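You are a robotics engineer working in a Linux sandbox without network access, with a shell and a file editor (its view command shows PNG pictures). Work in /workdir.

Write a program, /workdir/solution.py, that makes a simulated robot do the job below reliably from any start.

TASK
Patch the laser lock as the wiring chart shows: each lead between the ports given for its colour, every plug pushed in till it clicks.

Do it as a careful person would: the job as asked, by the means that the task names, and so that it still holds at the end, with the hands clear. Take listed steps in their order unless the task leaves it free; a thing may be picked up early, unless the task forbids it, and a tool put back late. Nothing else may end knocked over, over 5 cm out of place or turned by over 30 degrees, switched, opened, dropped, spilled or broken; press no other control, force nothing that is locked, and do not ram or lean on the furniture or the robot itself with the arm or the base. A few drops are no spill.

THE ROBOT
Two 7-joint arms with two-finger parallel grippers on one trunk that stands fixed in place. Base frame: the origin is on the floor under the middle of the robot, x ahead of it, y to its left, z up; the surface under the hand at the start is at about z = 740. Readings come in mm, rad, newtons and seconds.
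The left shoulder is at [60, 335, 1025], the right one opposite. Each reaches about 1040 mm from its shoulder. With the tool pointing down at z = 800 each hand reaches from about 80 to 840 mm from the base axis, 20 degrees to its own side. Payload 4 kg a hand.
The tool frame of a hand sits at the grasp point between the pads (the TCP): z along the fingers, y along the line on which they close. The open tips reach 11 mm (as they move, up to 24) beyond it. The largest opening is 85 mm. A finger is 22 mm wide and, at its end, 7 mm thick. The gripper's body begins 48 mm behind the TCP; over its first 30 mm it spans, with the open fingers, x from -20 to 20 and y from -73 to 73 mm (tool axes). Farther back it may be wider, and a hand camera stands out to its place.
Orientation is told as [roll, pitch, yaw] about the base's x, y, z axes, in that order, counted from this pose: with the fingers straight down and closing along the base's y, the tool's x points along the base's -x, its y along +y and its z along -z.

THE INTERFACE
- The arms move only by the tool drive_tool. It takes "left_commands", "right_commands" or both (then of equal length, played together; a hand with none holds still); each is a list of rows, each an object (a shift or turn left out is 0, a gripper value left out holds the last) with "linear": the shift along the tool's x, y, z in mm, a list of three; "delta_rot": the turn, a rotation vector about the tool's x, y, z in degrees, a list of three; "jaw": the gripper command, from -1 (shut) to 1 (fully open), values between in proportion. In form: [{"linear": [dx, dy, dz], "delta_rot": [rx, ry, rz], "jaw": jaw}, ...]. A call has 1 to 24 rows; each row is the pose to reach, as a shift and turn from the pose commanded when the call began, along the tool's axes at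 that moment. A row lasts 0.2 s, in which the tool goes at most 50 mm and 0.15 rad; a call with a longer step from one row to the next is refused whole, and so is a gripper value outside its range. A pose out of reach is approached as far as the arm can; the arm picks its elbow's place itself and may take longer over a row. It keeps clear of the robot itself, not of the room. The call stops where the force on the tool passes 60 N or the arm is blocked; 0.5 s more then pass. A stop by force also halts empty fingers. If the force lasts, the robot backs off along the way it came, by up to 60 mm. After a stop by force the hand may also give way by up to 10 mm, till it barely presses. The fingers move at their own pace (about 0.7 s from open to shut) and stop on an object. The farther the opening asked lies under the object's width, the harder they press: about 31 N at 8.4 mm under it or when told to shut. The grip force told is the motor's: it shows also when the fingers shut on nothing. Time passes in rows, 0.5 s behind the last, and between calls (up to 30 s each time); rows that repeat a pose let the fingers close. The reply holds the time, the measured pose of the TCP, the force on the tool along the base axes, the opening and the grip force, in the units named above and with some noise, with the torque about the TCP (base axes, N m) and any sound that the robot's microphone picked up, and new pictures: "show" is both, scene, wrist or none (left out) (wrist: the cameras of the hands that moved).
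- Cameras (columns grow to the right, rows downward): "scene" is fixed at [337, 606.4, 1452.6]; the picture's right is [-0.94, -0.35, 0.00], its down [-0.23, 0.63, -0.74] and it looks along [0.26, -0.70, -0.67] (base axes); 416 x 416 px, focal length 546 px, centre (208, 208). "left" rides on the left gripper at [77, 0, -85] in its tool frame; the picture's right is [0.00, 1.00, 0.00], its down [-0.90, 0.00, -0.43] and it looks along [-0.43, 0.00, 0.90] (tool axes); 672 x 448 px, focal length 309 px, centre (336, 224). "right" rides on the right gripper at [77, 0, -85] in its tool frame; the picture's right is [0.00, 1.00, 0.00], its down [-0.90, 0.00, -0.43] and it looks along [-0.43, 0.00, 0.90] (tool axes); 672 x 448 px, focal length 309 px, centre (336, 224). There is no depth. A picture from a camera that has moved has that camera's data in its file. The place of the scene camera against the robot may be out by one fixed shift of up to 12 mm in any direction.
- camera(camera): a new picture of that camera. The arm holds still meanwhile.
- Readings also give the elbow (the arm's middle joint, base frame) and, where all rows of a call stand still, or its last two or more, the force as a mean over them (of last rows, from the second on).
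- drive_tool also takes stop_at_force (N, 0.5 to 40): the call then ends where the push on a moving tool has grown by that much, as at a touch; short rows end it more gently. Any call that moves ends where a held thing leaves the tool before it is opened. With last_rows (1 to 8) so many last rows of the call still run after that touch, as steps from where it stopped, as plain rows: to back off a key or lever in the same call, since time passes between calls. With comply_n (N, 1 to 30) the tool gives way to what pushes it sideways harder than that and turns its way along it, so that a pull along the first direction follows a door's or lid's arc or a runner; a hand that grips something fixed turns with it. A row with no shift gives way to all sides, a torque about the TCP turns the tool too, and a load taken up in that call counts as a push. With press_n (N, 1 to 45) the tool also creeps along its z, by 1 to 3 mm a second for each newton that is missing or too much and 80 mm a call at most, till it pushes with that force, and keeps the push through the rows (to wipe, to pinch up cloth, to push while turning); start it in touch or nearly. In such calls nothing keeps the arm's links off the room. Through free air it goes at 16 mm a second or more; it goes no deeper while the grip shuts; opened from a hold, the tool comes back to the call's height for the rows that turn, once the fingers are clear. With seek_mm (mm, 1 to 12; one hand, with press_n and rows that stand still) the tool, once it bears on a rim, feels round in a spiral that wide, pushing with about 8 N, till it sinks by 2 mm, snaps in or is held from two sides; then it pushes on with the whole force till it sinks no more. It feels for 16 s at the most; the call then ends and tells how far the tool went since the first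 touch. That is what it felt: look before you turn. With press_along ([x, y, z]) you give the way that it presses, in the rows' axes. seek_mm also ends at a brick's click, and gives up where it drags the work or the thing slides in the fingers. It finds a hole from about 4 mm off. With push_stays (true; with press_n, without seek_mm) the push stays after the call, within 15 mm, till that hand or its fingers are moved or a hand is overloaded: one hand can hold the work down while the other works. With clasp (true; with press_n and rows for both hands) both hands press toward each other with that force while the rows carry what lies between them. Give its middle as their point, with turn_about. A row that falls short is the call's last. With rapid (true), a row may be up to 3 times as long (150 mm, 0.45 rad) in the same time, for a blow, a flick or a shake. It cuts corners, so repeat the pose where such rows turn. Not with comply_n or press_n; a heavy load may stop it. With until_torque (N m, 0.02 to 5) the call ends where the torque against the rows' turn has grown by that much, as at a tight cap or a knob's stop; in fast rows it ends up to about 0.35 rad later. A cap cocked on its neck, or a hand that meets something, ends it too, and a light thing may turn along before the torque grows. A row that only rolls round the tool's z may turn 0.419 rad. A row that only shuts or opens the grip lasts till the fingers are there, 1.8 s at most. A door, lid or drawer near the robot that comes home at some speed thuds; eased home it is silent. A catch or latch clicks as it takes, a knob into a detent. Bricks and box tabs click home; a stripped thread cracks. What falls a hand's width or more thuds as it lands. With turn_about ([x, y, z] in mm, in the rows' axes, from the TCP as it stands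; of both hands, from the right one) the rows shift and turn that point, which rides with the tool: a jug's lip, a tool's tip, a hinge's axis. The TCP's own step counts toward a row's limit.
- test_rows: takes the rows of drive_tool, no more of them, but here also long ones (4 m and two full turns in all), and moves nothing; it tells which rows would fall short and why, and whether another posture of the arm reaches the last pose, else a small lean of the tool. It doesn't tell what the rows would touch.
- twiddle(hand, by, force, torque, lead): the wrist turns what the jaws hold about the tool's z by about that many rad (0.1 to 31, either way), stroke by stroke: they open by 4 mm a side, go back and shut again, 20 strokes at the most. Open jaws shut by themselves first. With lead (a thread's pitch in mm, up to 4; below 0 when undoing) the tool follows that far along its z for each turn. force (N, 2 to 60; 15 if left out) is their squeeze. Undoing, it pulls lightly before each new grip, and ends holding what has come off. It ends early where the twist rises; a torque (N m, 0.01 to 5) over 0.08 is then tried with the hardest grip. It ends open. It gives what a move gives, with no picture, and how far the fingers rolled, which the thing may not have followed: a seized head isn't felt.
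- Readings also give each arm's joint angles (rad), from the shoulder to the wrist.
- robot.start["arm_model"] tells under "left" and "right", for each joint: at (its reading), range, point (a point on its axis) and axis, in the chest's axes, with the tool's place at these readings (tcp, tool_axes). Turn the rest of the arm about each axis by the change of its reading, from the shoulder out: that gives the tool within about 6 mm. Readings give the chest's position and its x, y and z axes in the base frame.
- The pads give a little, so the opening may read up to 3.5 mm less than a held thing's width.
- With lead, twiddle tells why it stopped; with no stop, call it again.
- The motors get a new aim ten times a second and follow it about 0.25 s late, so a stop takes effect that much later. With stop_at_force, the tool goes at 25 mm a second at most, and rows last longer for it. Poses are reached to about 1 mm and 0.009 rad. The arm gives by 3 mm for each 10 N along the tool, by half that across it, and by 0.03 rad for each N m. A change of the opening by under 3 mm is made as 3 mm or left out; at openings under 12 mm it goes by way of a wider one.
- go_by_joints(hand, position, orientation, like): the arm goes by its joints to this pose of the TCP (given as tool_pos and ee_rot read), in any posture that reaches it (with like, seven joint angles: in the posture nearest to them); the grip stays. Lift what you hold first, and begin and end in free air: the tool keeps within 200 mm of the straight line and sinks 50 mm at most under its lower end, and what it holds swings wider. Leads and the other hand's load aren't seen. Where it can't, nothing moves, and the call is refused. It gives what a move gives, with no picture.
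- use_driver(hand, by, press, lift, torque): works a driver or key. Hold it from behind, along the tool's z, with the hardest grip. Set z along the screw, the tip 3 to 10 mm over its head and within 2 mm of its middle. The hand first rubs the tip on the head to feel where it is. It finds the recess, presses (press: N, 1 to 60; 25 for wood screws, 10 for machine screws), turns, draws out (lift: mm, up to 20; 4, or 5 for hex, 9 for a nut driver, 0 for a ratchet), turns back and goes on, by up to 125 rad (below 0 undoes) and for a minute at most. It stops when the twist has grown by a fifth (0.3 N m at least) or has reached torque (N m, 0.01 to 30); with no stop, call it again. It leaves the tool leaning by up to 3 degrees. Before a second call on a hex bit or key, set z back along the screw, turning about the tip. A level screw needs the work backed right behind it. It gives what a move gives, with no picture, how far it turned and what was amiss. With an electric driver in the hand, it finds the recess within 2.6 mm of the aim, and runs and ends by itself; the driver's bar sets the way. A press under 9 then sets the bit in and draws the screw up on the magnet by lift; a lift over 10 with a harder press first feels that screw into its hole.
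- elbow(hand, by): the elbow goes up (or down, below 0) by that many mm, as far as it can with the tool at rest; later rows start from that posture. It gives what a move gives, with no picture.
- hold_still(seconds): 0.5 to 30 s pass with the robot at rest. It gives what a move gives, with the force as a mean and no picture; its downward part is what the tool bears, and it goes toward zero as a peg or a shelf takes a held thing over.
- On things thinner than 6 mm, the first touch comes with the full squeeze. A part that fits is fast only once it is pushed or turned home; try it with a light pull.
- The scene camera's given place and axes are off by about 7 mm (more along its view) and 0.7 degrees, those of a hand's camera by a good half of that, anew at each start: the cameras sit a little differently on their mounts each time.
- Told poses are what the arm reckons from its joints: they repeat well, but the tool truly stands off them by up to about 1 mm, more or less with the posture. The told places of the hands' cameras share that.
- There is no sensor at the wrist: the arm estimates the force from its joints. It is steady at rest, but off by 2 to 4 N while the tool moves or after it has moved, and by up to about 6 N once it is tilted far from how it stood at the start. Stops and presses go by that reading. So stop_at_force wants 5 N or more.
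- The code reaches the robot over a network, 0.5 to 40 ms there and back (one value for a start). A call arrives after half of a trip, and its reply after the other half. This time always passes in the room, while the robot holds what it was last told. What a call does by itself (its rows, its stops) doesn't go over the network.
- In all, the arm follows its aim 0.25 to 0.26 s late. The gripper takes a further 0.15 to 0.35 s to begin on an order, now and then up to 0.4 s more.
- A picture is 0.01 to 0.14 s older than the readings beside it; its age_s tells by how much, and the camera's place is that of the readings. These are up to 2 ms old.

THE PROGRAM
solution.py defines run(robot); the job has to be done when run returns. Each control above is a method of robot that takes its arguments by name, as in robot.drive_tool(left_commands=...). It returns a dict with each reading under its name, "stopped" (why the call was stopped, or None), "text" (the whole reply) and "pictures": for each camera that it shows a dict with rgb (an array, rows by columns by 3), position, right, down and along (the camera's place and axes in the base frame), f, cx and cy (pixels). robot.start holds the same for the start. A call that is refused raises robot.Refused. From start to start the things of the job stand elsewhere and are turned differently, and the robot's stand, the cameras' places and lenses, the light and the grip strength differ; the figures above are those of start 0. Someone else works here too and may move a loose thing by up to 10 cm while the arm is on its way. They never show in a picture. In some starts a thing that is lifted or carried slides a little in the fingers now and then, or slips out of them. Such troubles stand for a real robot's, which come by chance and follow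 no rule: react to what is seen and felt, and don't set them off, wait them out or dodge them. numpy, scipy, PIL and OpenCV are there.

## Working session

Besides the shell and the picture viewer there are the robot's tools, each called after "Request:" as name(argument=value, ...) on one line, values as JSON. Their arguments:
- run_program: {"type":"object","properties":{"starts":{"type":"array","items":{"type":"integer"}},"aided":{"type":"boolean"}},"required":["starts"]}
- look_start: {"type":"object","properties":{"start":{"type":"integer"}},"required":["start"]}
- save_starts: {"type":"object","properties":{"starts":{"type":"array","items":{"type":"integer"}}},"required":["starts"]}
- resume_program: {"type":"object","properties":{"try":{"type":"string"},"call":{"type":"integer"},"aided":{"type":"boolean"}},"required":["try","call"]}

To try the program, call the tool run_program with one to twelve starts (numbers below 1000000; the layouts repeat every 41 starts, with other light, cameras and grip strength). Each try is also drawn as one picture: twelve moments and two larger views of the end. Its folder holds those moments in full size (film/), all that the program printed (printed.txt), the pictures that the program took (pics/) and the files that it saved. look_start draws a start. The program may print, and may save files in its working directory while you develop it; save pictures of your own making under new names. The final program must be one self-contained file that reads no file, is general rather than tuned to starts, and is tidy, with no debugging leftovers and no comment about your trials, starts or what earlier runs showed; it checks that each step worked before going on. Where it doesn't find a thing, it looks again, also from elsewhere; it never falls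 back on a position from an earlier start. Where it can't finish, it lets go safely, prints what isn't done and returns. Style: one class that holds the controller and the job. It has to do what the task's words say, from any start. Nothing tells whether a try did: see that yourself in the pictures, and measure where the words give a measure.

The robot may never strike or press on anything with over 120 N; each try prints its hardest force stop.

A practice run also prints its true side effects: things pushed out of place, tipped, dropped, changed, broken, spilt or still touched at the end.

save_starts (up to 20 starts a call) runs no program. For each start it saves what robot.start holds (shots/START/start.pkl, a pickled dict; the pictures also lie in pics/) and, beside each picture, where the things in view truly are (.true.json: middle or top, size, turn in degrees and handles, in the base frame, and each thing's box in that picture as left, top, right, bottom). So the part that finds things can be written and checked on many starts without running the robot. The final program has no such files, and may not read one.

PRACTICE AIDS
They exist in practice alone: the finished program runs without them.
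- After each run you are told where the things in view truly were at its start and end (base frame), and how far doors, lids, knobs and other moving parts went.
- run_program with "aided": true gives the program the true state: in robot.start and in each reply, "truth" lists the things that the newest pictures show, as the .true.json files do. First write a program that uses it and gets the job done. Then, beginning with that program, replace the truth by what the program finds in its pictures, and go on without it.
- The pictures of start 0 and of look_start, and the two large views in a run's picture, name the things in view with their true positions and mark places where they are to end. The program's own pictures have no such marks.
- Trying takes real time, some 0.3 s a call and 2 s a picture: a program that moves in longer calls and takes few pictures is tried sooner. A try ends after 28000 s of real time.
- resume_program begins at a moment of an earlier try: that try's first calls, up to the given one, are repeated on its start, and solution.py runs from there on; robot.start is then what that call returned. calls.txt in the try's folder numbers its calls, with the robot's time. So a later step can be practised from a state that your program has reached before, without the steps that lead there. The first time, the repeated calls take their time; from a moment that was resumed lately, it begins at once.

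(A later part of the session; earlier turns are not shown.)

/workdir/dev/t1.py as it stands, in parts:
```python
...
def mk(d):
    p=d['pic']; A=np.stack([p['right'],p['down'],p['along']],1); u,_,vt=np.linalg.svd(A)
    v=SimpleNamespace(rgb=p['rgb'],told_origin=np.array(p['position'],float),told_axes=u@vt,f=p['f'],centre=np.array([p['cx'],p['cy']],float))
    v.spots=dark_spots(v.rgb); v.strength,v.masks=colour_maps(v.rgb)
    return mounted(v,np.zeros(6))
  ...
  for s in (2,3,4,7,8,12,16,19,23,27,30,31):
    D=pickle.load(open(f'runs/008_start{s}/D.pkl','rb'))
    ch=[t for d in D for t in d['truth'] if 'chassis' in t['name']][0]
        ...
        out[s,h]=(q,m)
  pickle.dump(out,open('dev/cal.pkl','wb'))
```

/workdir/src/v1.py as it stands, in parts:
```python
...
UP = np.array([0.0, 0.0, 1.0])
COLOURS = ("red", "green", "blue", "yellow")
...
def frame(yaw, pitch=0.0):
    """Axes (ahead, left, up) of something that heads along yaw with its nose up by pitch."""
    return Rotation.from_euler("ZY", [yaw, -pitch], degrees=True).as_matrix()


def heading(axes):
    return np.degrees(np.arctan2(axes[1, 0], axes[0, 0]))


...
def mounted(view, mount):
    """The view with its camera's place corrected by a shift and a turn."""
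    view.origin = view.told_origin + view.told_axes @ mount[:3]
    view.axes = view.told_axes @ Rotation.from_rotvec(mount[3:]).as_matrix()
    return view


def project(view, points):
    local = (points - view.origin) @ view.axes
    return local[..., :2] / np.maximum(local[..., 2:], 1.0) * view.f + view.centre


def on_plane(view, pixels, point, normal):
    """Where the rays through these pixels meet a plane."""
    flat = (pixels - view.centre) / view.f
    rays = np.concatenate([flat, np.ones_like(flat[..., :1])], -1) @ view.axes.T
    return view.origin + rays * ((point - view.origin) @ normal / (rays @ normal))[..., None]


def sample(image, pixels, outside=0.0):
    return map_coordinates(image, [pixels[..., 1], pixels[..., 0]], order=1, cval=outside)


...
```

```bash
cd /workdir; cat > src/v2.py <<'E'
from v1 import *

# The plug as sections along its axis: (from, radius there, to, radius there, coloured).
PLUG_SECTIONS = ((-31.0, 2.0, -24.0, 2.0, 1), (-24.0, 3.75, -14.0, 3.75, 1), (-14.0, 5.6, -13.0, 6.55, 1),
                 (-13.0, 6.55, 4.0, 6.55, 1), (4.0, 6.5, 16.0, 6.5, 0))


def grid(along, across, radius):
    """Points (along, across, toward the camera) on the near side of a cylinder, or beside it."""
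    return np.array([(t, v, np.sqrt(max(radius ** 2 - v * v, 0.0))) for t in along for v in across])


PROBES = {"boot": grid((-11, -7, -3, 1), (-4.3, 0, 4.3), 6.55),
          "relief": grid((-22, -18), (-1.5, 1.5), 3.75),
          "knurl": grid((7, 10, 13), (-3.5, 0, 3.5), 6.5),
          "flank": grid((-10, -4, 2), (-9.5, 9.5), 0),
          "neck": grid((-27, -23), (-6.2, 6.2), 0)}


def likeness(view, colour, centres, directions):
    """How well plugs of this colour at these centres and directions would explain the view (up to 1)."""
    side = np.cross(directions, view.origin - centres)
    side /= np.linalg.norm(side, axis=-1, keepdims=True)
    basis = np.stack([np.broadcast_to(directions, side.shape), side, np.cross(side, directions)], -2)
    pixels = {k: project(view, centres[..., None, :] + p @ basis) for k, p in PROBES.items()}
    own = {k: sample(view.masks[colour], uv).mean(-1) for k, uv in pixels.items()}
    metal = sample(view.metal, pixels["knurl"]).mean(-1)
    return (0.55 * own["boot"] + 0.2 * own["relief"] + 0.25 * metal
            - 0.5 * own["knurl"] - 0.3 * own["flank"] - 0.3 * own["neck"])


def search_plugs(view, colour, height):
    """Rough poses (likeness, centre, yaw) of the plugs of a colour that lie level at this height."""
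    thick = cv2.blur(view.masks[colour], (5, 5)) > 0.7
    rows, columns = np.nonzero(thick)
    places = on_plane(view, np.c_[columns, rows].astype(float), height * UP, UP)
    places = places[(np.linalg.norm(places - view.origin, axis=1) < 650) & ((places - view.origin) @ view.axes[:, 2] > 0)]
    places = np.unique(np.round(places / [2, 2, 0.5]), axis=0) * [2, 2, 0.5]
    turns = np.radians(np.arange(0, 360, 45))
    ring = 3.5 * np.c_[np.cos(turns), np.sin(turns), 0 * turns]
    places = places[sample(view.masks[colour], project(view, places[:, None] + ring)).mean(1) > 0.75]
    if not len(places):
        return []
    yaws = np.arange(-180, 180, 12)
    directions = np.c_[np.cos(np.radians(yaws)), np.sin(np.radians(yaws)), 0 * yaws]
    centres = places[:, None] + 5 * directions
    scores = likeness(view, colour, centres, directions)
    found = []
    while scores.max() > 0.45 and len(found) < 6:
        i, j = np.unravel_index(scores.argmax(), scores.shape)
        found.append((scores[i, j], centres[i, j], float(yaws[j])))
        scores[np.linalg.norm(places - places[i], axis=1) < 11] = 0
    return found


def draw_plug(view, centre, axes, corner, size):
    """The share of each pixel in a window of the view that the plug's coloured parts cover."""
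    fine = 4
    canvas = np.zeros((size[1] * fine, size[0] * fine), np.uint8)
    turns = np.linspace(0, 2 * np.pi, 20, endpoint=False)
    circle = np.outer(np.cos(turns), axes[:, 1]) + np.outer(np.sin(turns), axes[:, 2])
    abreast = (view.origin - centre) @ axes[:, 0]
    for t0, r0, t1, r1, coloured in sorted(PLUG_SECTIONS, key=lambda s: -max(s[0] - abreast, abreast - s[2])):
        rims = centre + np.r_[t0 * axes[:, 0] + r0 * circle, t1 * axes[:, 0] + r1 * circle]
        outline = ((project(view, rims) - corner + 0.5) * fine - 0.5) * 16
        cv2.fillConvexPoly(canvas, cv2.convexHull(outline.round().astype(np.int32)), 255 * coloured, cv2.LINE_8, 4)
    return cv2.resize(canvas, tuple(size), interpolation=cv2.INTER_AREA).astype(np.float32) / 255


def coverage(view, colour, corner, size):
    """The share of each pixel in a window of the view that has this colour."""
    middle = tuple(corner + (size - 1) / 2)
    mask = cv2.getRectSubPix(view.masks[colour], tuple(size), middle)
    strength = cv2.getRectSubPix(view.strength[colour], tuple(size), middle)
    small, large = np.ones((3, 3), np.uint8), np.ones((5, 5), np.uint8)
    reach = cv2.dilate(mask, small)
    outside = cv2.blur(strength * (1 - reach), (7, 7)) / np.maximum(cv2.blur(1 - reach, (7, 7)), 1e-3)
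    share = (strength - outside) / np.maximum(cv2.dilate(strength * mask, large) - outside, 5.0)
    return np.maximum(np.clip(share, 0, 1) * reach, cv2.erode(mask, large))


def fit_plug(views, colour, centre, axes, spread):
    """Refine a plug's pose on its outline; spread is the doubt along, across, up (mm), in yaw, in pitch (degrees)."""
    windows = []
    for view in views:
        ends = project(view, centre + np.outer((-31, 14), axes[:, 0]))
        margin = 14 * view.f / np.linalg.norm(centre - view.origin)
        corner = np.floor(ends.min(0) - margin).astype(int)
        size = np.clip(np.ceil(ends.max(0) + margin).astype(int) - corner, 8, 300)
        windows.append((view, corner, size, coverage(view, colour, corner, size)))

    def pose(x):
        return centre + axes @ x[:3], axes @ frame(x[3], x[4])

    def misfit(x, blur):
        return np.concatenate([cv2.GaussianBlur(draw_plug(v, *pose(x), corner, size) - seen, (0, 0), blur).ravel()
                               for v, corner, size, seen in windows])

    x, weight = np.zeros(5), 1 / np.square(spread)
    for blur in (3, 3, 3, 2, 2, 1.5, 1, 1, 1, 1):
        slopes = np.array([(misfit(x + d, blur) - misfit(x - d, blur)) / (2 * d.sum())
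                           for d in np.diag([0.4, 0.4, 0.4, 1.5, 1.5])], float)
        x -= np.linalg.solve(slopes @ slopes.T + np.diag(weight), slopes @ misfit(x, blur) + weight * x)
    return pose(x)


def metal_map(rgb):
    """Where the picture is neither green like the table nor coloured like a lead."""
    r, g, b = np.moveaxis(cv2.GaussianBlur(rgb.astype(np.float32), (0, 0), 0.8), 2, 0)
    peak = np.maximum(np.maximum(r, g), b) + 6
    greenness = (g - r) / peak
    tint = (peak - 6 - np.minimum(np.minimum(r, g), b)) / peak
    return ((greenness < 0.08) & (tint < 0.36)).astype(np.float32)
E
cat > dev/t4.py <<'E'
import sys,pickle,time
sys.path.insert(0,'src'); sys.path.insert(0,'dev')
from t1 import *
from v2 import *
C=pickle.load(open('dev/cal.pkl','rb'))
rows=[]; fp=[]; miss=[]; t0=time.time(); n=0
for s in (2,3,4,7,8,12,16,19,23,27,30,31):
    D=pickle.load(open(f'runs/008_start{s}/D.pkl','rb'))
    TR={(t['name'],tuple(t['centre'])):t for d in D for t in d['truth'] if 'plug' in t['name']}
    for i,d in enumerate(D):
        if d['tag'] not in('survey','top','pre'): continue
        v=mounted(mk(d),C[s,d['hand']][1]); v.metal=metal_map(v.rgb); n+=1
        for c in COLOURS:
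            tr=[t for t in TR.values() if t['name'].startswith(c)]; got=set()
            for sc,ce,yaw in search_plugs(v,c,746.5):
                p,A=fit_plug([v],c,ce,frame(yaw),[5,5,.7,15,2])
                q=likeness(v,c,p,A[:,0]); uv=project(v,p)
                k=np.argmin([np.linalg.norm(p-t['centre']) for t in tr]); t=tr[k]
                e=(p-t['centre']-[0,0,.5])@frame(t['yaw']+90); dy=(heading(A)-t['yaw']-90+180)%360-180
                if np.linalg.norm(e)<9 and abs(dy)<30: rows.append((s,i,COLOURS.index(c),sc,q,*e,dy,*uv,np.linalg.norm(p-v.origin))); got.add(k)
                else: fp.append((s,i,c,round(sc,2),round(float(q),2),p.round(),round(heading(A)),uv.round(),np.linalg.norm(e).round()))
            for k,t in enumerate(tr):
                uv=project(v,np.array(t['centre']))
                if k not in got and 15<uv[0]<657 and 15<uv[1]<250: miss.append((s,i,c,uv.round()))
rows=np.array(rows); print(len(rows),(time.time()-t0)/n)
np.set_printoptions(precision=2)
print('pct',np.percentile(rows[:,3:9],[0,2,16,50,84,98,100],axis=0))
print('low'); print(rows[rows[:,4]<0.75])
print('FP'); [print(x) for x in fp]
print('miss'); [print(x) for x in miss]
pickle.dump(rows,open('dev/rows.pkl','wb'))
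E
python3 dev/t4.py
```

```text
606 0.3386431127531916
pct [[  0.46   0.17  -7.7   -6.    -2.41 -29.91]
 [  0.48   0.52  -5.21  -3.1   -1.48 -15.27]
 [  0.89   1.    -3.38  -1.24  -0.71  -1.41]
 [  1.     1.    -2.06   0.38  -0.16   0.04]
 [  1.     1.    -0.47   1.74   0.11   1.54]
 [  1.     1.     1.13   3.64   1.43  11.18]
 [  1.     1.     2.78   7.84   5.74  27.56]]
low
[[  2.    15.     1.     0.94   0.73  -2.01   0.52  -1.09 -15.56  37.81  29.39 339.15]
 [  2.    17.     0.     0.79   0.7   -6.64   3.47   1.45 -27.58   4.61 285.79 241.73]
 [  2.    18.     1.     0.58   0.39   1.26   1.89  -1.28  24.44   7.39 170.39 310.56]
 [  3.    16.     0.     0.47   0.43  -4.57  -0.57   1.3   -7.41 107.71   1.06 244.61]
 [  3.    17.     0.     0.52   0.59  -3.7   -0.82   1.58 -24.97  -1.07 125.16 173.96]
 [  4.     8.     1.     0.78   0.66  -0.04  -2.69   1.24  -6.74   2.7  332.49 313.36]
 [  4.     8.     1.     0.59   0.57  -1.82  -2.41   2.14  -2.62   1.3  332.31 311.46]
 [  4.     8.     1.     0.49   0.66   2.22  -4.     0.25  -6.51   2.62 332.6  316.15]
 [  4.    14.     2.     0.61   0.17  -6.08   0.92   1.16 -12.69 346.81   1.58 272.3 ]
 [  4.    15.     0.     0.91   0.73  -1.94   3.79   1.59  14.69  21.16 117.4  296.34]
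 [  4.    15.     2.     0.66   0.23  -7.01   0.12   2.18  -6.82 396.74   5.97 218.5 ]
 [  4.    18.     3.     0.72   0.63  -3.85   1.     0.14 -17.39   0.93 261.85 247.46]
 [  7.     7.     0.     0.69   0.52  -5.21  -0.35   2.18  11.05 657.   274.05 240.93]
 [ 12.     8.     2.     0.66   0.19  -1.75   7.    -0.06  12.12 675.21 136.72 315.77]
 [ 12.    15.     1.     0.84   0.48  -2.55  -6.     0.14 -13.92   2.39  44.55 357.34]
 [ 12.    16.     0.     0.93   0.67  -3.03   1.33   0.31  22.55  26.62 137.91 291.69]
 [ 12.    17.     0.     0.85   0.75  -2.63  -0.26   0.23  17.83  32.64 224.36 204.15]
 [ 16.     7.     2.     0.59   0.53  -4.52  -2.91   2.56  -6.01 659.07 319.88 272.86]
 [ 16.     9.     1.     0.59   0.57   1.64   0.11  -0.59  -1.99 248.68  30.68 119.25]
 [ 16.    15.     0.     1.     0.45  -4.18   1.77   0.99   5.62  11.72 139.46 379.27]
 [ 16.    19.     0.     0.89   0.71  -2.15  -0.01  -0.07 -18.27   8.04 341.79 310.36]
 [ 16.    19.     0.     0.52   0.31  -5.43   3.53   1.71  19.74   6.21 340.96 305.33]
 [ 23.     8.     3.     0.77   0.23  -7.6   -0.47   0.71 -15.42 266.57   8.24 272.06]
 [ 27.     6.     3.     1.     0.69  -4.7   -0.95   0.92  -5.49 665.34 153.12 320.75]
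 [ 27.     8.     3.     0.72   0.52  -3.58   0.15   1.54 -11.5  506.24   7.25 241.06]
 [ 27.     9.     1.     0.46   0.44  -5.75   6.5    2.11  24.36  20.09 275.54 258.21]
 [ 27.    15.     0.     0.75   0.47  -3.26  -0.93   0.17  14.45  63.95   7.99 334.9 ]
 [ 27.    19.     3.     0.66   0.52  -5.54   3.43   5.74 -17.55  38.17   9.52 188.05]
 [ 30.     5.     3.     0.85   0.39  -1.27   3.74   0.01   4.83 670.08  90.63 374.17]
 [ 30.     9.     2.     0.82   0.58   2.78   7.18   0.97 -16.   650.09 445.36 515.14]
 [ 30.    17.     1.     0.46   0.7    1.49   2.3   -1.31  27.56 130.27 303.01 367.56]
 [ 31.     8.     1.     0.94   0.63   0.9    1.18   0.26  12.91  19.48  56.01 285.33]
 [ 31.     9.     3.     0.86   0.66  -7.7    2.55  -1.93   2.74 403.27 272.23 177.37]
 [ 31.    15.     3.     0.66   0.56  -2.34   7.84   0.63  11.17 126.59 131.37 322.71]]
FP
(2, 5, 'red', np.float32(0.66), 0.59, array([ 403., -361.,  747.]), 145, array([11., 52.]), np.float64(307.0))
(2, 5, 'red', np.float32(0.63), 0.17, array([ 453., -353.,  747.]), -43, array([ 50., 122.]), np.float64(290.0))
(2, 5, 'red', np.float32(0.6), 0.34, array([ 419., -369.,  747.]), 4, array([10., 76.]), np.float64(311.0))
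(2, 5, 'red', np.float32(0.53), 0.42, array([ 445., -353.,  746.]), -102, array([ 46., 111.]), np.float64(291.0))
(2, 5, 'yellow', np.float32(0.77), 0.17, array([ 599., -263.,  747.]), 3, array([196., 272.]), np.float64(338.0))
(2, 5, 'yellow', np.float32(0.73), 0.46, array([ 733., -265.,  747.]), -168, array([216., 364.]), np.float64(413.0))
(2, 5, 'yellow', np.float32(0.72), 0.73, array([ 374., -262.,  747.]), -178, array([135.,   5.]), np.float64(320.0))
(2, 5, 'yellow', np.float32(0.65), 0.66, array([ 415., -341.,  746.]), 114, array([46., 70.]), np.float64(390.0))
(2, 6, 'green', np.float32(0.51), 0.49, array([371., -38., 746.]), -147, array([333.,  85.]), np.float64(20.0))
(2, 6, 'blue', np.float32(0.49), 0.49, array([338., 126., 746.]), -161, array([578., 139.]), np.float64(21.0))
(2, 6, 'blue', np.float32(0.48), 0.44, array([338., 197., 745.]), 173, array([657., 177.]), np.float64(20.0))
(2, 6, 'yellow', np.float32(0.81), 0.42, array([560., 343., 746.]), -11, array([595., 414.]), np.float64(250.0))
(2, 6, 'yellow', np.float32(0.68), 0.32, array([555., 338., 748.]), -11, array([596., 412.]), np.float64(244.0))
(2, 6, 'yellow', np.float32(0.56), 0.34, array([456., 350., 746.]), 162, array([680., 351.]), np.float64(238.0))
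(2, 6, 'yellow', np.float32(0.53), 0.25, array([443., 113., 747.]), 172, array([475., 257.]), np.float64(21.0))
(2, 7, 'red', np.float32(0.53), 0.69, array([486.,  -9., 746.]), -107, array([311., 350.]), np.float64(11.0))
(2, 7, 'blue', np.float32(0.52), 0.51, array([338., 124., 746.]), -164, array([647., 261.]), np.float64(22.0))
(2, 7, 'yellow', np.float32(0.63), 0.58, array([433., 113., 745.]), 1, array([504., 348.]), np.float64(31.0))
(2, 7, 'yellow', np.float32(0.63), 0.57, array([431.,  50., 743.]), 1, array([426., 322.]), np.float64(30.0))
(2, 7, 'yellow', np.float32(0.56), 0.36, array([523., 322., 746.]), -65, array([606., 438.]), np.float64(218.0))
(2, 7, 'yellow', np.float32(0.49), 0.3, array([374., 114., 744.]), 74, array([573., 296.]), np.float64(90.0))
(2, 8, 'red', np.float32(0.5), 0.47, array([472.,   2., 746.]), 167, array([339.,  85.]), np.float64(20.0))
(2, 8, 'yellow', np.float32(0.75), 0.56, array([ 571., -258.,  746.]), 4, array([ 33., 262.]), np.float64(323.0))
(2, 8, 'yellow', np.float32(0.62), 0.41, array([ 542., -261.,  746.]), -2, array([  8., 230.]), np.float64(318.0))
(2, 8, 'yellow', np.float32(0.61), 0.49, array([442., 110., 746.]), -177, array([523.,   1.]), np.float64(22.0))
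(2, 8, 'yellow', np.float32(0.59), 0.7, array([ 556., -253.,  746.]), 152, array([ 28., 245.]), np.float64(314.0))
(2, 9, 'green', np.float32(0.61), 0.4, array([ 394., -102.,  746.]), -134, array([ 1., 53.]), np.float64(24.0))
(2, 9, 'yellow', np.float32(0.47), 0.44, array([442., 109., 747.]), -164, array([609., 118.]), np.float64(23.0))
(2, 15, 'red', np.float32(0.5), 0.34, array([463., -60., 747.]), 177, array([ 38., 138.]), np.float64(23.0))
(2, 15, 'red', np.float32(0.47), 0.28, array([471.,   4., 746.]), 178, array([119., 146.]), np.float64(22.0))
(2, 15, 'green', np.float32(0.52), 0.33, array([367., -33., 746.]), -163, array([19., -5.]), np.float64(23.0))
(2, 15, 'yellow', np.float32(0.92), 0.27, array([628., 349., 747.]), -4, array([494., 293.]), np.float64(289.0))
(2, 15, 'yellow', np.float32(0.74), 0.36, array([800., 353., 746.]), 166, array([469., 401.]), np.float64(414.0))
(2, 15, 'yellow', np.float32(0.72), 0.75, array([378., 349., 747.]), 178, array([566.,   6.]), np.float64(252.0))
(2, 15, 'yellow', np.float32(0.6), 0.32, array([880., 349., 746.]), -6, array([457., 438.]), np.float64(479.0))
(2, 16, 'yellow', np.float32(0.79), 0.5, array([561., 344., 746.]), -4, array([646., 231.]), np.float64(252.0))
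(2, 16, 'yellow', np.float32(0.73), 0.67, array([607., 344., 746.]), 11, array([625., 281.]), np.float64(273.0))
(2, 16, 'yellow', np.float32(0.63), 0.62, array([585., 340., 746.]), -166, array([629., 258.]), np.float64(258.0))
(2, 16, 'yellow', np.float32(0.52), 0.48, array([440.,  50., 746.]), 166, array([225.,  84.]), np.float64(21.0))
(2, 17, 'red', np.float32(0.49), 0.41, array([468.,  11., 746.]), 157, array([129., 262.]), np.float64(26.0))
(2, 17, 'yellow', np.float32(0.67), 0.38, array([592., 343., 745.]), 12, array([662., 360.]), np.float64(264.0))
(2, 17, 'yellow', np.float32(0.56), 0.22, array([590., 341., 745.]), -12, array([661., 359.]), np.float64(262.0))
(2, 17, 'yellow', np.float32(0.51), 0.27, array([612., 339., 745.]), -9, array([641., 374.]), np.float64(271.0))
(2, 18, 'red', np.float32(0.49), 0.42, array([469.,  10., 747.]), 156, array([100., 268.]), np.float64(25.0))
(2, 18, 'blue', np.float32(0.47), 0.49, array([337., 193., 746.]), -171, array([326.,  81.]), np.float64(21.0))
(2, 18, 'yellow', np.float32(0.99), 0.31, array([559., 348., 747.]), -5, array([501., 346.]), np.float64(254.0))
(2, 18, 'yellow', np.float32(0.75), 0.75, array([302., 347., 747.]), 177, array([600.,   8.]), np.float64(285.0))
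(2, 18, 'yellow', np.float32(0.55), 0.68, array([565., 348., 746.]), -3, array([500., 351.]), np.float64(257.0))
(2, 19, 'yellow', np.float32(0.94), 0.92, array([447., 114., 745.]), -2, array([210., 346.]), np.float64(17.0))
(2, 19, 'yellow', np.float32(0.82), 0.4, array([484., 342., 745.]), -16, array([532., 370.]), np.float64(231.0))
(2, 19, 'yellow', np.float32(0.68), 0.55, array([488., 342., 746.]), -11, array([530., 373.]), np.float64(231.0))
(2, 19, 'yellow', np.float32(0.63), 0.82, array([451., 113., 744.]), -11, array([210., 349.]), np.float64(13.0))
(3, 5, 'red', np.float32(0.65), -0.11, array([ 421., -405.,  749.]), -8, array([  9., 152.]), np.float64(286.0))
(3, 5, 'red', np.float32(0.6), 0.12, array([ 388., -390.,  747.]), 146, array([ 10., 111.]), np.float64(271.0))
(3, 5, 'red', np.float32(0.5), 0.25, array([ 405., -409.,  747.]), -49, array([ -4., 132.]), np.float64(289.0))
(3, 5, 'red', np.float32(0.49), 0.22, array([ 422., -399.,  747.]), 34, array([ 17., 152.]), np.float64(280.0))
(3, 5, 'green', np.float32(0.45), 0.49, array([ 331., -229.,  746.]), 159, array([192.,  29.]), np.float64(22.0))
(3, 5, 'yellow', np.float32(0.88), 0.36, array([ 591., -310.,  747.]), 4, array([167., 304.]), np.float64(386.0))
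(3, 5, 'yellow', np.float32(0.63), 0.75, array([ 316., -310.,  747.]), -178, array([75.,  5.]), np.float64(350.0))
(3, 5, 'yellow', np.float32(0.54), 0.23, array([ 588., -310.,  747.]), 5, array([167., 302.]), np.float64(384.0))
(3, 5, 'yellow', np.float32(0.49), 0.42, array([350.,  69., 746.]), -131, array([580.,  56.]), np.float64(22.0))
(3, 6, 'red', np.float32(0.65), 0.17, array([ 403., -403.,  747.]), -35, array([ 68., 231.]), np.float64(283.0))
(3, 6, 'red', np.float32(0.54), 0.52, array([ 394., -403.,  746.]), -85, array([ 61., 220.]), np.float64(284.0))
(3, 6, 'red', np.float32(0.5), 0.37, array([ 432., -405.,  747.]), 78, array([ 85., 262.]), np.float64(286.0))
(3, 6, 'red', np.float32(0.5), 0.26, array([ 416., -409.,  747.]), -80, array([ 70., 245.]), np.float64(289.0))
(3, 6, 'green', np.float32(0.46), 0.29, array([ 330., -231.,  746.]), 175, array([250.,  84.]), np.float64(22.0))
(3, 6, 'yellow', np.float32(0.88), 0.19, array([ 513., -310.,  747.]), 3, array([228., 319.]), np.float64(356.0))
(3, 6, 'yellow', np.float32(0.66), 0.68, array([ 364., -390.,  747.]), 118, array([ 55., 180.]), np.float64(420.0))
(3, 6, 'yellow', np.float32(0.64), 0.75, array([ 273., -310.,  747.]), -179, array([89.,  7.]), np.float64(363.0))
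(3, 6, 'yellow', np.float32(0.55), 0.32, array([ 375., -410.,  746.]), -66, array([ 39., 198.]), np.float64(439.0))
(3, 6, 'yellow', np.float32(0.54), 0.14, array([ 511., -310.,  747.]), 4, array([227., 317.]), np.float64(355.0))
(3, 7, 'red', np.float32(0.61), 0.25, array([ 411., -413.,  747.]), -110, array([ 23., 339.]), np.float64(293.0))
(3, 7, 'red', np.float32(0.56), 0.16, array([ 389., -409.,  748.]), -83, array([  2., 321.]), np.float64(289.0))
(3, 7, 'red', np.float32(0.55), 0.24, array([ 383., -401.,  749.]), -164, array([  2., 316.]), np.float64(282.0))
(3, 7, 'red', np.float32(0.5), 0.52, array([ 417., -397.,  750.]), 20, array([ 47., 346.]), np.float64(278.0))
(3, 7, 'yellow', np.float32(0.78), 0.47, array([ 423., -307.,  746.]), 10, array([172., 329.]), np.float64(336.0))
(3, 7, 'yellow', np.float32(0.6), 0.38, array([ 418., -305.,  747.]), 8, array([170., 327.]), np.float64(334.0))
(3, 7, 'yellow', np.float32(0.56), 0.43, array([ 282., -308.,  750.]), -161, array([-12., 137.]), np.float64(358.0))
(3, 8, 'blue', np.float32(0.52), 0.49, array([398., 163., 747.]), -145, array([628., 189.]), np.float64(22.0))
(3, 8, 'yellow', np.float32(0.69), 0.56, array([ 660., -303.,  746.]), 17, array([ 21., 341.]), np.float64(419.0))
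(3, 8, 'yellow', np.float32(0.53), 0.32, array([ 644., -307.,  746.]), 33, array([ 13., 327.]), np.float64(412.0))
(3, 8, 'yellow', np.float32(0.51), -0.16, array([ 616., -315.,  747.]), 50, array([ -4., 304.]), np.float64(403.0))
(3, 8, 'yellow', np.float32(0.47), 0.44, array([387.,  15., 746.]), -135, array([446., 128.]), np.float64(21.0))
(3, 9, 'green', np.float32(0.48), 0.49, array([ 339., -170.,  746.]), 151, array([76., 58.]), np.float64(21.0))
(3, 9, 'blue', np.float32(0.46), 0.26, array([416., 174., 746.]), 52, array([675., 316.]), np.float64(4.0))
(3, 9, 'yellow', np.float32(0.45), 0.33, array([387.,  13., 747.]), -131, array([474., 243.]), np.float64(23.0))
(3, 15, 'red', np.float32(0.54), 0.49, array([373., -60., 746.]), 173, array([40., 90.]), np.float64(21.0))
(3, 15, 'yellow', np.float32(0.82), 0.79, array([544., 301., 746.]), 5, array([461., 269.]), np.float64(281.0))
(3, 15, 'yellow', np.float32(0.74), 0.32, array([852., 302., 747.]), -3, array([426., 445.]), np.float64(525.0))
(3, 15, 'yellow', np.float32(0.69), 0.6, array([523., 298., 747.]), -173, array([462., 251.]), np.float64(266.0))
(3, 15, 'yellow', np.float32(0.67), 0.65, array([320., 301., 747.]), 179, array([516.,   4.]), np.float64(223.0))
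(3, 16, 'blue', np.float32(0.54), 0.41, array([382., 228., 746.]), -153, array([487., 240.]), np.float64(21.0))
(3, 16, 'yellow', np.float32(0.9), 0.46, array([470., 297., 747.]), -3, array([472., 345.]), np.float64(238.0))
(3, 16, 'yellow', np.float32(0.57), 0.43, array([271., 301., 747.]), 170, array([678., 175.]), np.float64(238.0))
(3, 16, 'yellow', np.float32(0.53), 0.39, array([386.,  17., 746.]), -157, array([237.,  79.]), np.float64(21.0))
(3, 17, 'blue', np.float32(0.62), 0.52, array([385., 234., 744.]), 7, array([511., 344.]), np.float64(17.0))
(3, 17, 'yellow', np.float32(0.69), 0.6, array([390., 294., 746.]), 5, array([557., 374.]), np.float64(212.0))
(3, 18, 'yellow', np.float32(0.88), 0.56, array([608., 304., 747.]), 172, array([363., 356.]), np.float64(327.0))
(3, 18, 'yellow', np.float32(0.85), 0.4, array([492., 302., 747.]), -1, array([399., 253.]), np.float64(252.0))
(3, 18, 'yellow', np.float32(0.75), 0.61, array([326., 301., 748.]), -180, array([494.,   3.]), np.float64(222.0))
(3, 18, 'yellow', np.float32(0.7), 0.23, array([737., 295., 747.]), -154, array([324., 435.]), np.float64(426.0))
(3, 18, 'yellow', np.float32(0.67), 0.13, array([637., 302., 747.]), -4, array([353., 376.]), np.float64(348.0))
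(3, 18, 'yellow', np.float32(0.65), 0.26, array([685., 299., 746.]), -169, array([338., 406.]), np.float64(385.0))
(3, 19, 'blue', np.float32(0.46), 0.37, array([395., 169., 746.]), 179, array([210., 205.]), np.float64(23.0))
< truncated lines 149-639 >
...red', np.float32(0.54), 0.39, array([ 449., -302.,  746.]), -101, array([ 72., 137.]), np.float64(267.0))
(30, 6, 'yellow', np.float32(0.79), 0.29, array([ 560., -212.,  747.]), 2, array([259., 246.]), np.float64(336.0))
(30, 6, 'yellow', np.float32(0.65), 0.65, array([ 399., -212.,  747.]), -178, array([151.,   6.]), np.float64(321.0))
(30, 6, 'yellow', np.float32(0.62), 0.62, array([ 417., -293.,  746.]), 112, array([51., 83.]), np.float64(399.0))
(30, 6, 'yellow', np.float32(0.54), 0.36, array([ 427., -300.,  746.]), 54, array([ 54., 103.]), np.float64(405.0))
(30, 6, 'yellow', np.float32(0.52), 0.53, array([ 564., -212.,  747.]), 2, array([261., 250.]), np.float64(337.0))
(30, 6, 'yellow', np.float32(0.49), 0.34, array([ 827., -216.,  746.]), 2, array([344., 442.]), np.float64(496.0))
(30, 7, 'red', np.float32(0.62), 0.51, array([ 461., -295.,  748.]), 154, array([ 30., 274.]), np.float64(260.0))
(30, 7, 'red', np.float32(0.6), 0.12, array([ 455., -311.,  750.]), -143, array([ -6., 275.]), np.float64(276.0))
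(30, 7, 'red', np.float32(0.55), 0.3, array([ 475., -299.,  753.]), 4, array([ 38., 298.]), np.float64(263.0))
(30, 7, 'red', np.float32(0.54), 0.46, array([ 478., -310.,  750.]), -8, array([ 32., 300.]), np.float64(274.0))
(30, 7, 'red', np.float32(0.48), 0.46, array([455., -47., 747.]), -146, array([511., 146.]), np.float64(22.0))
(30, 7, 'yellow', np.float32(0.85), 0.6, array([ 533., -208.,  747.]), 10, array([236., 323.]), np.float64(324.0))
(30, 7, 'yellow', np.float32(0.6), 0.34, array([ 478., -205.,  746.]), 53, array([194., 260.]), np.float64(311.0))
(30, 7, 'yellow', np.float32(0.58), 0.33, array([ 527., -206.,  748.]), 8, array([233., 319.]), np.float64(321.0))
(30, 7, 'yellow', np.float32(0.57), 0.43, array([ 369., -208.,  752.]), -166, array([-12.,  36.]), np.float64(323.0))
(30, 7, 'yellow', np.float32(0.49), 0.89, array([ 540., -210.,  746.]), 1, array([238., 328.]), np.float64(328.0))
(30, 7, 'yellow', np.float32(0.49), 0.48, array([ 478., -200.,  746.]), 132, array([201., 260.]), np.float64(306.0))
(30, 8, 'red', np.float32(0.48), 0.53, array([455., -40., 746.]), -172, array([240.,  74.]), np.float64(19.0))
(30, 8, 'blue', np.float32(0.66), 0.39, array([571., 373., 746.]), 61, array([607., 382.]), np.float64(14.0))
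(30, 8, 'blue', np.float32(0.62), 0.67, array([560., 354., 746.]), -123, array([602., 370.]), np.float64(27.0))
(30, 8, 'blue', np.float32(0.58), 0.45, array([544., 429., 747.]), -166, array([672., 383.]), np.float64(27.0))
(30, 8, 'blue', np.float32(0.55), 0.45, array([539., 360., 746.]), 19, array([623., 358.]), np.float64(45.0))
(30, 8, 'yellow', np.float32(0.73), 0.5, array([551., 399., 745.]), 2, array([641., 377.]), np.float64(257.0))
(30, 8, 'yellow', np.float32(0.7), 0.49, array([577., 395., 746.]), -6, array([619., 392.]), np.float64(266.0))
(30, 8, 'yellow', np.float32(0.62), 0.42, array([581., 401., 746.]), 55, array([621., 396.]), np.float64(273.0))
(30, 8, 'yellow', np.float32(0.46), 0.26, array([526., 399., 746.]), 171, array([664., 361.]), np.float64(246.0))
(30, 9, 'blue', np.float32(0.68), 0.67, array([570., 430., 748.]), -32, array([647., 443.]), np.float64(3.0))
(30, 9, 'blue', np.float32(0.6), 0.45, array([577., 448., 747.]), 1, array([651., 447.]), np.float64(17.0))
(30, 9, 'blue', np.float32(0.6), 0.31, array([556., 370., 747.]), 46, array([618., 428.]), np.float64(27.0))
(30, 9, 'blue', np.float32(0.6), 0.26, array([552., 432., 748.]), -163, array([665., 438.]), np.float64(19.0))
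(30, 9, 'blue', np.float32(0.51), 0.47, array([554., 441., 747.]), 169, array([669., 440.]), np.float64(20.0))
(30, 9, 'yellow', np.float32(0.63), 0.5, array([563., 386., 746.]), -19, array([622., 432.]), np.float64(251.0))
(30, 9, 'yellow', np.float32(0.51), 0.36, array([426., 100., 747.]), -168, array([489., 250.]), np.float64(24.0))
(30, 9, 'yellow', np.float32(0.48), 0.54, array([570., 391., 744.]), -48, array([618., 433.]), np.float64(259.0))
(30, 9, 'yellow', np.float32(0.48), 0.42, array([415., 170., 745.]), -174, array([603., 275.]), np.float64(22.0))
(30, 15, 'red', np.float32(0.67), 0.28, array([ 413., -347.,  747.]), -67, array([  1., 284.]), np.float64(317.0))
(30, 15, 'red', np.float32(0.63), 0.14, array([ 459., -306.,  747.]), -34, array([ 55., 293.]), np.float64(270.0))
(30, 15, 'red', np.float32(0.59), 0.39, array([ 404., -321.,  747.]), 120, array([  6., 271.]), np.float64(294.0))
(30, 15, 'red', np.float32(0.58), -0.05, array([ 441., -386.,  746.]), -15, array([  4., 308.]), np.float64(351.0))
(30, 15, 'green', np.float32(0.48), 0.41, array([ 444., -177.,  746.]), 146, array([113., 244.]), np.float64(22.0))
(30, 15, 'green', np.float32(0.48), 0.34, array([ 461., -120.,  746.]), 173, array([158., 233.]), np.float64(20.0))
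(30, 15, 'blue', np.float32(0.49), 0.35, array([550., 427., 747.]), -155, array([647.,  50.]), np.float64(21.0))
(30, 15, 'yellow', np.float32(0.83), 0.37, array([ 544., -206.,  746.]), 1, array([159., 302.]), np.float64(326.0))
(30, 15, 'yellow', np.float32(0.63), 0.7, array([416., 169., 746.]), 174, array([348.,  65.]), np.float64(21.0))
(30, 15, 'yellow', np.float32(0.63), 0.61, array([428., 104., 747.]), 177, array([297., 112.]), np.float64(21.0))
(30, 15, 'yellow', np.float32(0.59), 0.39, array([ 425., -310.,  746.]), -79, array([ 28., 278.]), np.float64(416.0))
(30, 15, 'yellow', np.float32(0.59), 0.42, array([504., 402., 747.]), 175, array([617.,  15.]), np.float64(242.0))
(30, 16, 'red', np.float32(0.66), 0.59, array([ 464., -294.,  747.]), 145, array([  3., 281.]), np.float64(258.0))
(30, 16, 'red', np.float32(0.65), 0.24, array([ 484., -315.,  747.]), -33, array([  3., 298.]), np.float64(279.0))
(30, 16, 'red', np.float32(0.55), 0.43, array([431.,  16., 746.]), -150, array([242., 164.]), np.float64(19.0))
(30, 16, 'red', np.float32(0.54), 0.41, array([ 484., -313.,  747.]), -43, array([  5., 297.]), np.float64(277.0))
(30, 16, 'green', np.float32(0.49), 0.39, array([ 444., -178.,  746.]), 148, array([ 76., 236.]), np.float64(21.0))
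(30, 16, 'green', np.float32(0.46), 0.33, array([ 461., -120.,  746.]), 172, array([136., 233.]), np.float64(19.0))
(30, 16, 'blue', np.float32(0.49), 0.46, array([563., 363., 746.]), -155, array([633., 170.]), np.float64(21.0))
(30, 16, 'yellow', np.float32(0.96), 0.09, array([626., 403., 746.]), -6, array([663., 211.]), np.float64(301.0))
(30, 16, 'yellow', np.float32(0.94), 0.35, array([ 548., -205.,  747.]), 3, array([123., 309.]), np.float64(325.0))
(30, 16, 'yellow', np.float32(0.93), 0.7, array([671., 403., 747.]), 170, array([655., 244.]), np.float64(331.0))
(30, 16, 'yellow', np.float32(0.66), 0.32, array([699., 400., 747.]), -7, array([647., 263.]), np.float64(349.0))
(30, 17, 'red', np.float32(0.53), 0.43, array([453., -37., 747.]), 178, array([186., 267.]), np.float64(21.0))
(30, 17, 'green', np.float32(0.49), 0.7, array([ 464., -183.,  746.]), 37, array([ 66., 307.]), np.float64(6.0))
(30, 17, 'green', np.float32(0.48), 0.32, array([ 461., -122.,  746.]), 174, array([113., 292.]), np.float64(20.0))
(30, 17, 'green', np.float32(0.47), 0.35, array([ 443., -187.,  745.]), 175, array([ 42., 296.]), np.float64(19.0))
(30, 17, 'yellow', np.float32(0.76), 0.42, array([ 490., -200.,  747.]), -176, array([ 75., 324.]), np.float64(308.0))
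(30, 17, 'yellow', np.float32(0.72), 0.31, array([ 560., -199.,  746.]), 8, array([128., 350.]), np.float64(324.0))
(30, 17, 'yellow', np.float32(0.67), 0.43, array([ 492., -202.,  746.]), -172, array([ 76., 325.]), np.float64(310.0))
(30, 17, 'yellow', np.float32(0.64), 0.3, array([ 566., -203.,  745.]), 2, array([130., 351.]), np.float64(330.0))
(30, 18, 'red', np.float32(0.74), 0.42, array([895.,  41., 747.]), 58, array([233., 324.]), np.float64(428.0))
(30, 18, 'red', np.float32(0.72), 0.63, array([889., -74., 747.]), -115, array([161., 341.]), np.float64(417.0))
(30, 18, 'red', np.float32(0.7), 0.4, array([914., -93., 747.]), -110, array([161., 354.]), np.float64(444.0))
(30, 18, 'red', np.float32(0.69), 0.15, array([923., -44., 747.]), -91, array([192., 350.]), np.float64(450.0))
(30, 18, 'red', np.float32(0.67), 0.76, array([922., -45., 746.]), -33, array([191., 349.]), np.float64(448.0))
(30, 18, 'red', np.float32(0.66), 0.31, array([875., -13., 747.]), -165, array([193., 325.]), np.float64(402.0))
(30, 18, 'yellow', np.float32(0.65), 0.01, array([893., 404., 746.]), -3, array([496., 252.]), np.float64(513.0))
(30, 18, 'yellow', np.float32(0.6), 0.52, array([626., 404., 747.]), 177, array([478.,   1.]), np.float64(301.0))
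(31, 5, 'green', np.float32(0.48), 0.33, array([ 536., -400.,  747.]), -154, array([116., 154.]), np.float64(18.0))
(31, 5, 'yellow', np.float32(0.87), 0.44, array([ 698., -409.,  746.]), 4, array([152., 303.]), np.float64(360.0))
(31, 5, 'yellow', np.float32(0.79), 0.43, array([ 878., -413.,  747.]), -164, array([181., 410.]), np.float64(478.0))
(31, 5, 'yellow', np.float32(0.66), 0.74, array([ 431., -408.,  747.]), -178, array([61.,  6.]), np.float64(323.0))
(31, 5, 'yellow', np.float32(0.58), 0.29, array([ 940., -409.,  747.]), 7, array([193., 438.]), np.float64(524.0))
(31, 6, 'red', np.float32(0.51), 0.51, array([ 478., -150.,  746.]), -140, array([589., 184.]), np.float64(19.0))
(31, 6, 'red', np.float32(0.47), 0.39, array([ 495., -208.,  746.]), -168, array([510., 167.]), np.float64(19.0))
(31, 6, 'green', np.float32(0.52), 0.48, array([ 536., -402.,  746.]), -145, array([226.,  78.]), np.float64(19.0))
(31, 6, 'green', np.float32(0.5), 0.44, array([ 504., -343.,  746.]), -144, array([333.,  78.]), np.float64(19.0))
(31, 6, 'yellow', np.float32(0.77), 0.31, array([ 847., -412.,  747.]), 6, array([108., 379.]), np.float64(455.0))
(31, 6, 'yellow', np.float32(0.63), 0.22, array([ 854., -413.,  746.]), 0, array([106., 382.]), np.float64(460.0))
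(31, 6, 'yellow', np.float32(0.62), 0.1, array([ 840., -412.,  747.]), 5, array([109., 375.]), np.float64(450.0))
(31, 6, 'yellow', np.float32(0.54), 0.34, array([ 498., -101.,  746.]), -164, array([612., 235.]), np.float64(21.0))
(31, 6, 'yellow', np.float32(0.49), 0.24, array([ 492., -411.,  748.]), 179, array([235.,  -8.]), np.float64(316.0))
(31, 7, 'red', np.float32(0.49), 0.4, array([ 477., -153.,  747.]), -143, array([640., 297.]), np.float64(21.0))
(31, 7, 'red', np.float32(0.49), 0.36, array([ 496., -215.,  747.]), -146, array([540., 282.]), np.float64(21.0))
(31, 7, 'yellow', np.float32(0.76), 0.3, array([ 708., -412.,  747.]), 4, array([121., 366.]), np.float64(368.0))
(31, 7, 'yellow', np.float32(0.69), 0.52, array([ 455., -411.,  751.]), -171, array([206.,  -5.]), np.float64(321.0))
(31, 7, 'yellow', np.float32(0.66), 0.17, array([ 699., -412.,  747.]), 7, array([123., 362.]), np.float64(363.0))
(31, 7, 'yellow', np.float32(0.61), 0.3, array([ 714., -413.,  746.]), 0, array([120., 369.]), np.float64(371.0))
(31, 8, 'red', np.float32(0.51), 0.52, array([ 496., -208.,  746.]), -177, array([232.,  79.]), np.float64(19.0))
(31, 8, 'green', np.float32(0.47), 0.42, array([ 505., -343.,  746.]), -166, array([-2., 19.]), np.float64(18.0))
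(31, 8, 'blue', np.float32(0.49), 0.44, array([450.,  71., 746.]), -173, array([658., 144.]), np.float64(19.0))
(31, 8, 'yellow', np.float32(0.79), 0.4, array([599., 198., 746.]), -22, array([656., 343.]), np.float64(254.0))
(31, 8, 'yellow', np.float32(0.57), 0.41, array([475., -40., 746.]), -171, array([491., 130.]), np.float64(23.0))
(31, 8, 'yellow', np.float32(0.52), 0.61, array([ 501., -101.,  746.]), -171, array([390., 139.]), np.float64(19.0))
(31, 8, 'yellow', np.float32(0.51), 0.37, array([596., 204., 746.]), 32, array([664., 342.]), np.float64(258.0))
(31, 9, 'yellow', np.float32(0.46), 0.12, array([594., 196., 747.]), 56, array([671., 408.]), np.float64(250.0))
(31, 15, 'red', np.float32(0.57), 0.53, array([ 475., -148.,  746.]), -153, array([40., 80.]), np.float64(21.0))
(31, 15, 'blue', np.float32(0.49), 0.52, array([434., 132., 746.]), -163, array([399.,  18.]), np.float64(21.0))
(31, 15, 'yellow', np.float32(0.87), 0.81, array([637., 203., 746.]), 6, array([452., 256.]), np.float64(276.0))
(31, 15, 'yellow', np.float32(0.76), 0.62, array([936., 202., 746.]), -4, array([418., 436.]), np.float64(498.0))
(31, 15, 'yellow', np.float32(0.76), 0.39, array([911., 206., 747.]), 166, array([423., 425.]), np.float64(478.0))
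(31, 15, 'yellow', np.float32(0.72), 0.55, array([589., 203., 747.]), -1, array([461., 212.]), np.float64(255.0))
(31, 15, 'yellow', np.float32(0.64), 0.61, array([616., 199., 747.]), -168, array([452., 238.]), np.float64(262.0))
(31, 16, 'red', np.float32(0.61), 0.33, array([ 472., -147.,  746.]), -164, array([162.,   1.]), np.float64(24.0))
(31, 16, 'red', np.float32(0.52), 0.37, array([ 491., -209.,  746.]), -165, array([46., -1.]), np.float64(23.0))
(31, 16, 'yellow', np.float32(0.77), 0.4, array([576., 198., 747.]), -4, array([567., 293.]), np.float64(246.0))
(31, 17, 'yellow', np.float32(0.76), 0.53, array([584., 196., 745.]), -9, array([575., 379.]), np.float64(246.0))
(31, 17, 'yellow', np.float32(0.59), 0.45, array([578., 190., 746.]), -16, array([576., 375.]), np.float64(239.0))
(31, 17, 'yellow', np.float32(0.47), 0.34, array([503., 196., 746.]), 165, array([670., 321.]), np.float64(231.0))
(31, 18, 'yellow', np.float32(0.92), 0.77, array([553., 206., 746.]), 9, array([393., 256.]), np.float64(247.0))
(31, 18, 'yellow', np.float32(0.79), 0.65, array([733., 207., 746.]), 173, array([342., 401.]), np.float64(337.0))
(31, 18, 'yellow', np.float32(0.72), 0.14, array([763., 205., 747.]), -2, array([333., 419.]), np.float64(358.0))
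(31, 18, 'yellow', np.float32(0.69), 0.65, array([801., 205., 747.]), -2, array([327., 439.]), np.float64(386.0))
(31, 18, 'yellow', np.float32(0.68), 0.71, array([532., 203., 747.]), -172, array([398., 234.]), np.float64(241.0))
(31, 18, 'yellow', np.float32(0.67), 0.46, array([636., 206., 746.]), 13, array([366., 333.]), np.float64(278.0))
(31, 19, 'yellow', np.float32(0.95), 0.63, array([488., 201., 747.]), -8, array([430., 295.]), np.float64(236.0))
(31, 19, 'yellow', np.float32(0.78), 0.64, array([581., 204., 747.]), 162, array([385., 372.]), np.float64(253.0))
(31, 19, 'yellow', np.float32(0.67), 0.46, array([617., 201., 746.]), -9, array([367., 392.]), np.float64(264.0))
(31, 19, 'yellow', np.float32(0.66), 0.57, array([404., 204., 745.]), 171, array([512., 169.]), np.float64(256.0))
(31, 19, 'yellow', np.float32(0.65), 0.57, array([582., 205., 746.]), 161, array([385., 373.]), np.float64(254.0))
(31, 19, 'yellow', np.float32(0.63), 0.5, array([615., 201., 746.]), -7, array([368., 391.]), np.float64(263.0))
miss
(4, 7, 'green', array([ 49., 231.]))
(7, 9, 'yellow', array([625.,  27.]))
(16, 15, 'green', array([16., 31.]))
(19, 15, 'yellow', array([263.,  72.]))
(30, 15, 'yellow', array([358.,  85.]))
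(31, 15, 'yellow', array([189., 110.]))
(31, 16, 'yellow', array([335., 111.]))
(31, 16, 'yellow', array([235., 113.]))
(31, 18, 'yellow', array([ 66., 115.]))
```

```bash
cd /workdir; python3 - <<'E'
s=open('src/v2.py').read()
a=s.index('PROBES = {'); b=s.index('def draw_plug')
s=s[:a]+'''PROBES = {"boot": grid((-11, -7, -3, 1), (-4.3, 0, 4.3), 6.55),
          "relief": grid((-22, -18), (-1.5, 1.5), 3.75),
          "knurl": grid((7, 10, 13), (-3.5, 0, 3.5), 6.5),
          "flank": grid((-10, -4, 2), (-9.5, 9.5), 0),
          "neck": grid((-33, -30, -27), (-4.7, 4.7), 0)}
GRIPPER_OUTLINE = np.array([(12, 20, 26), (14, 28, -2), (19, 50, -25), (19, 85, -55)], float)


def open_sight(view, tcp, tool):
    """Where the picture is not hidden by the gripper."""
    outline = np.r_[GRIPPER_OUTLINE[::-1], GRIPPER_OUTLINE * [1, -1, 1]]
    sight = np.ones(view.rgb.shape[:2], np.float32)
    return cv2.fillPoly(sight, [project(view, tcp + outline @ tool.T).astype(np.int32)], 0)


def likeness(view, colour, centres, directions):
    """How well plugs of this colour at these centres and directions would explain the view (up to 1)."""
    side = np.cross(directions, view.origin - centres)
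    side /= np.linalg.norm(side, axis=-1, keepdims=True)
    basis = np.stack([np.broadcast_to(directions, side.shape), side, np.cross(side, directions)], -2)
    pixels = {k: project(view, centres[..., None, :] + p @ basis) for k, p in PROBES.items()}
    own = {k: sample(view.masks[colour], uv, 1.0 * (k == "neck")).mean(-1) for k, uv in pixels.items()}
    metal = sample(view.metal, pixels["knurl"]).mean(-1)
    return (0.5 * own["boot"] + 0.2 * own["relief"] + 0.3 * metal
            - 0.5 * own["knurl"] - 0.3 * own["flank"] - 0.6 * own["neck"])


def search_plugs(view, colour, height):
    """Rough poses (likeness, centre, yaw) of the plugs of a colour that lie level at this height."""
    mask = view.masks[colour] * view.sight
    rows, columns = np.nonzero(cv2.blur(mask, (5, 5)) > 0.7)
    places = on_plane(view, np.c_[columns, rows].astype(float), height * UP, UP)
    ahead = (places - view.origin) @ view.axes[:, 2] > 0
    places = places[ahead & (np.linalg.norm(places - view.origin, axis=1) < 600)]
    places = np.unique(np.round(places / [2, 2, 0.5]), axis=0) * [2, 2, 0.5]
    turns = np.radians(np.arange(0, 360, 45))
    ring = 3.5 * np.c_[np.cos(turns), np.sin(turns), 0 * turns]
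    places = places[sample(mask, project(view, places[:, None] + ring)).mean(1) > 0.7]
    yaws = np.arange(-180, 180, 12)
    directions = np.c_[np.cos(np.radians(yaws)), np.sin(np.radians(yaws)), 0 * yaws]
    centres = places[:, None] + 5 * directions
    scores = likeness(view, colour, centres, directions)
    found = []
    while scores.size and scores.max() > 0.55 and len(found) < 4:
        i, j = np.unravel_index(scores.argmax(), scores.shape)
        found.append((scores[i, j], centres[i, j], float(yaws[j])))
        scores[np.linalg.norm(places - places[i], axis=1) < 11] = 0
        scores[np.linalg.norm(places - places[i] + 14 * directions[j], axis=1) < 8] = 0
    return found


'''+s[b:]
open('src/v2.py','w').write(s)
s=open('dev/t4.py').read()
s=s.replace("v.metal=metal_map(v.rgb); n+=1","v.sight=open_sight(v,*d['tool']) if d['width']<40 else np.repeat((np.arange(448)<262)[:,None],672,1).astype(np.float32); v.metal=metal_map(v.rgb)*v.sight; n+=1\n        if s==2 and i==7: cv2.imwrite('dev/m.png',(v.rgb[:,:,::-1]*(0.5+0.5*v.sight[...,None])+[0,0,60]*(1-v.sight[...,None])).astype(np.uint8))")
s=s.replace("print('low'); print(rows[rows[:,4]<0.75])","print('low',(rows[:,4]<0.75).sum(),(rows[:,3]<0.75).sum())")
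s=s.replace("print('FP'); [print(x) for x in fp]","print('FP',len(fp)); [print(*x) for x in sorted(fp,key=lambda x:-min(x[3],x[4]))[:14]]")
s=s.replace("[print(x) for x in miss]","[print(*x) for x in miss[:20]]")
open('dev/t4.py','w').write(s)
E
python3 dev/t4.py
```

```text
493 0.20049806741567758
pct [[  0.63   0.31  -6.39  -4.15  -2.58 -17.86]
 [  0.68   0.59  -4.63  -2.99  -1.53  -5.49]
 [  0.83   0.8   -3.23  -1.22  -0.65  -0.65]
 [  1.     1.    -2.04   0.35  -0.15   0.09]
 [  1.     1.    -0.49   1.51   0.05   1.36]
 [  1.     1.     0.9    3.14   0.33   3.85]
 [  1.     1.     1.95   6.63   0.92  19.21]]
low 63 41
FP 134
7 16 yellow 0.91 0.78 [550. 305. 746.] 18 [638. 219.] 244.0
8 6 yellow 0.82 0.76 [ 582. -369.  746.] -12 [151. 220.] 370.0
2 8 yellow 0.73 0.79 [ 574. -263.  745.] -36 [ 30. 266.] 329.0
16 16 yellow 0.8 0.73 [508. 294. 746.] -157 [578. 289.] 244.0
2 16 yellow 0.76 0.7 [607. 344. 746.] 11 [625. 281.] 273.0
27 9 green 0.7 0.66 [ 347. -170.  745.] -58 [ 18. 278.] 5.0
31 18 yellow 0.66 0.67 [532. 203. 746.] -172 [398. 234.] 241.0
16 7 blue 0.72 0.63 [373. 129. 746.] 41 [659. 321.] 6.0
4 16 blue 0.62 0.62 [356.  93. 742.] -175 [628.  18.] 21.0
12 9 green 0.62 0.62 [437. -48. 744.] -171 [213.  17.] 20.0
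12 17 red 0.67 0.62 [495.  18. 747.] 140 [ 22. 195.] 20.0
8 5 yellow 0.61 0.62 [ 417. -440.  746.] 115 [104.  69.] 421.0
23 5 yellow 0.62 0.61 [ 365. -440.  747.] 118 [128. 222.] 325.0
30 7 red 0.61 0.61 [ 461. -295.  748.] 154 [ 30. 274.] 260.0
miss
2 5 green [462.  30.]
2 8 yellow [522.  46.]
2 8 yellow [410.  55.]
2 9 green [ 75. 110.]
2 15 green [39. 33.]
4 7 green [ 49. 231.]
4 14 blue [264.  41.]
4 15 red [ 21. 122.]
4 15 blue [398.  21.]
4 16 red [ 35. 213.]
4 16 blue [605.  84.]
7 9 yellow [625.  27.]
7 16 blue [523.  55.]
12 5 green [335.  40.]
12 9 green [215.  82.]
12 17 red [ 39. 227.]
16 5 green [428.  37.]
16 9 green [246.  25.]
16 9 green [75. 89.]
16 15 green [16. 31.]
```

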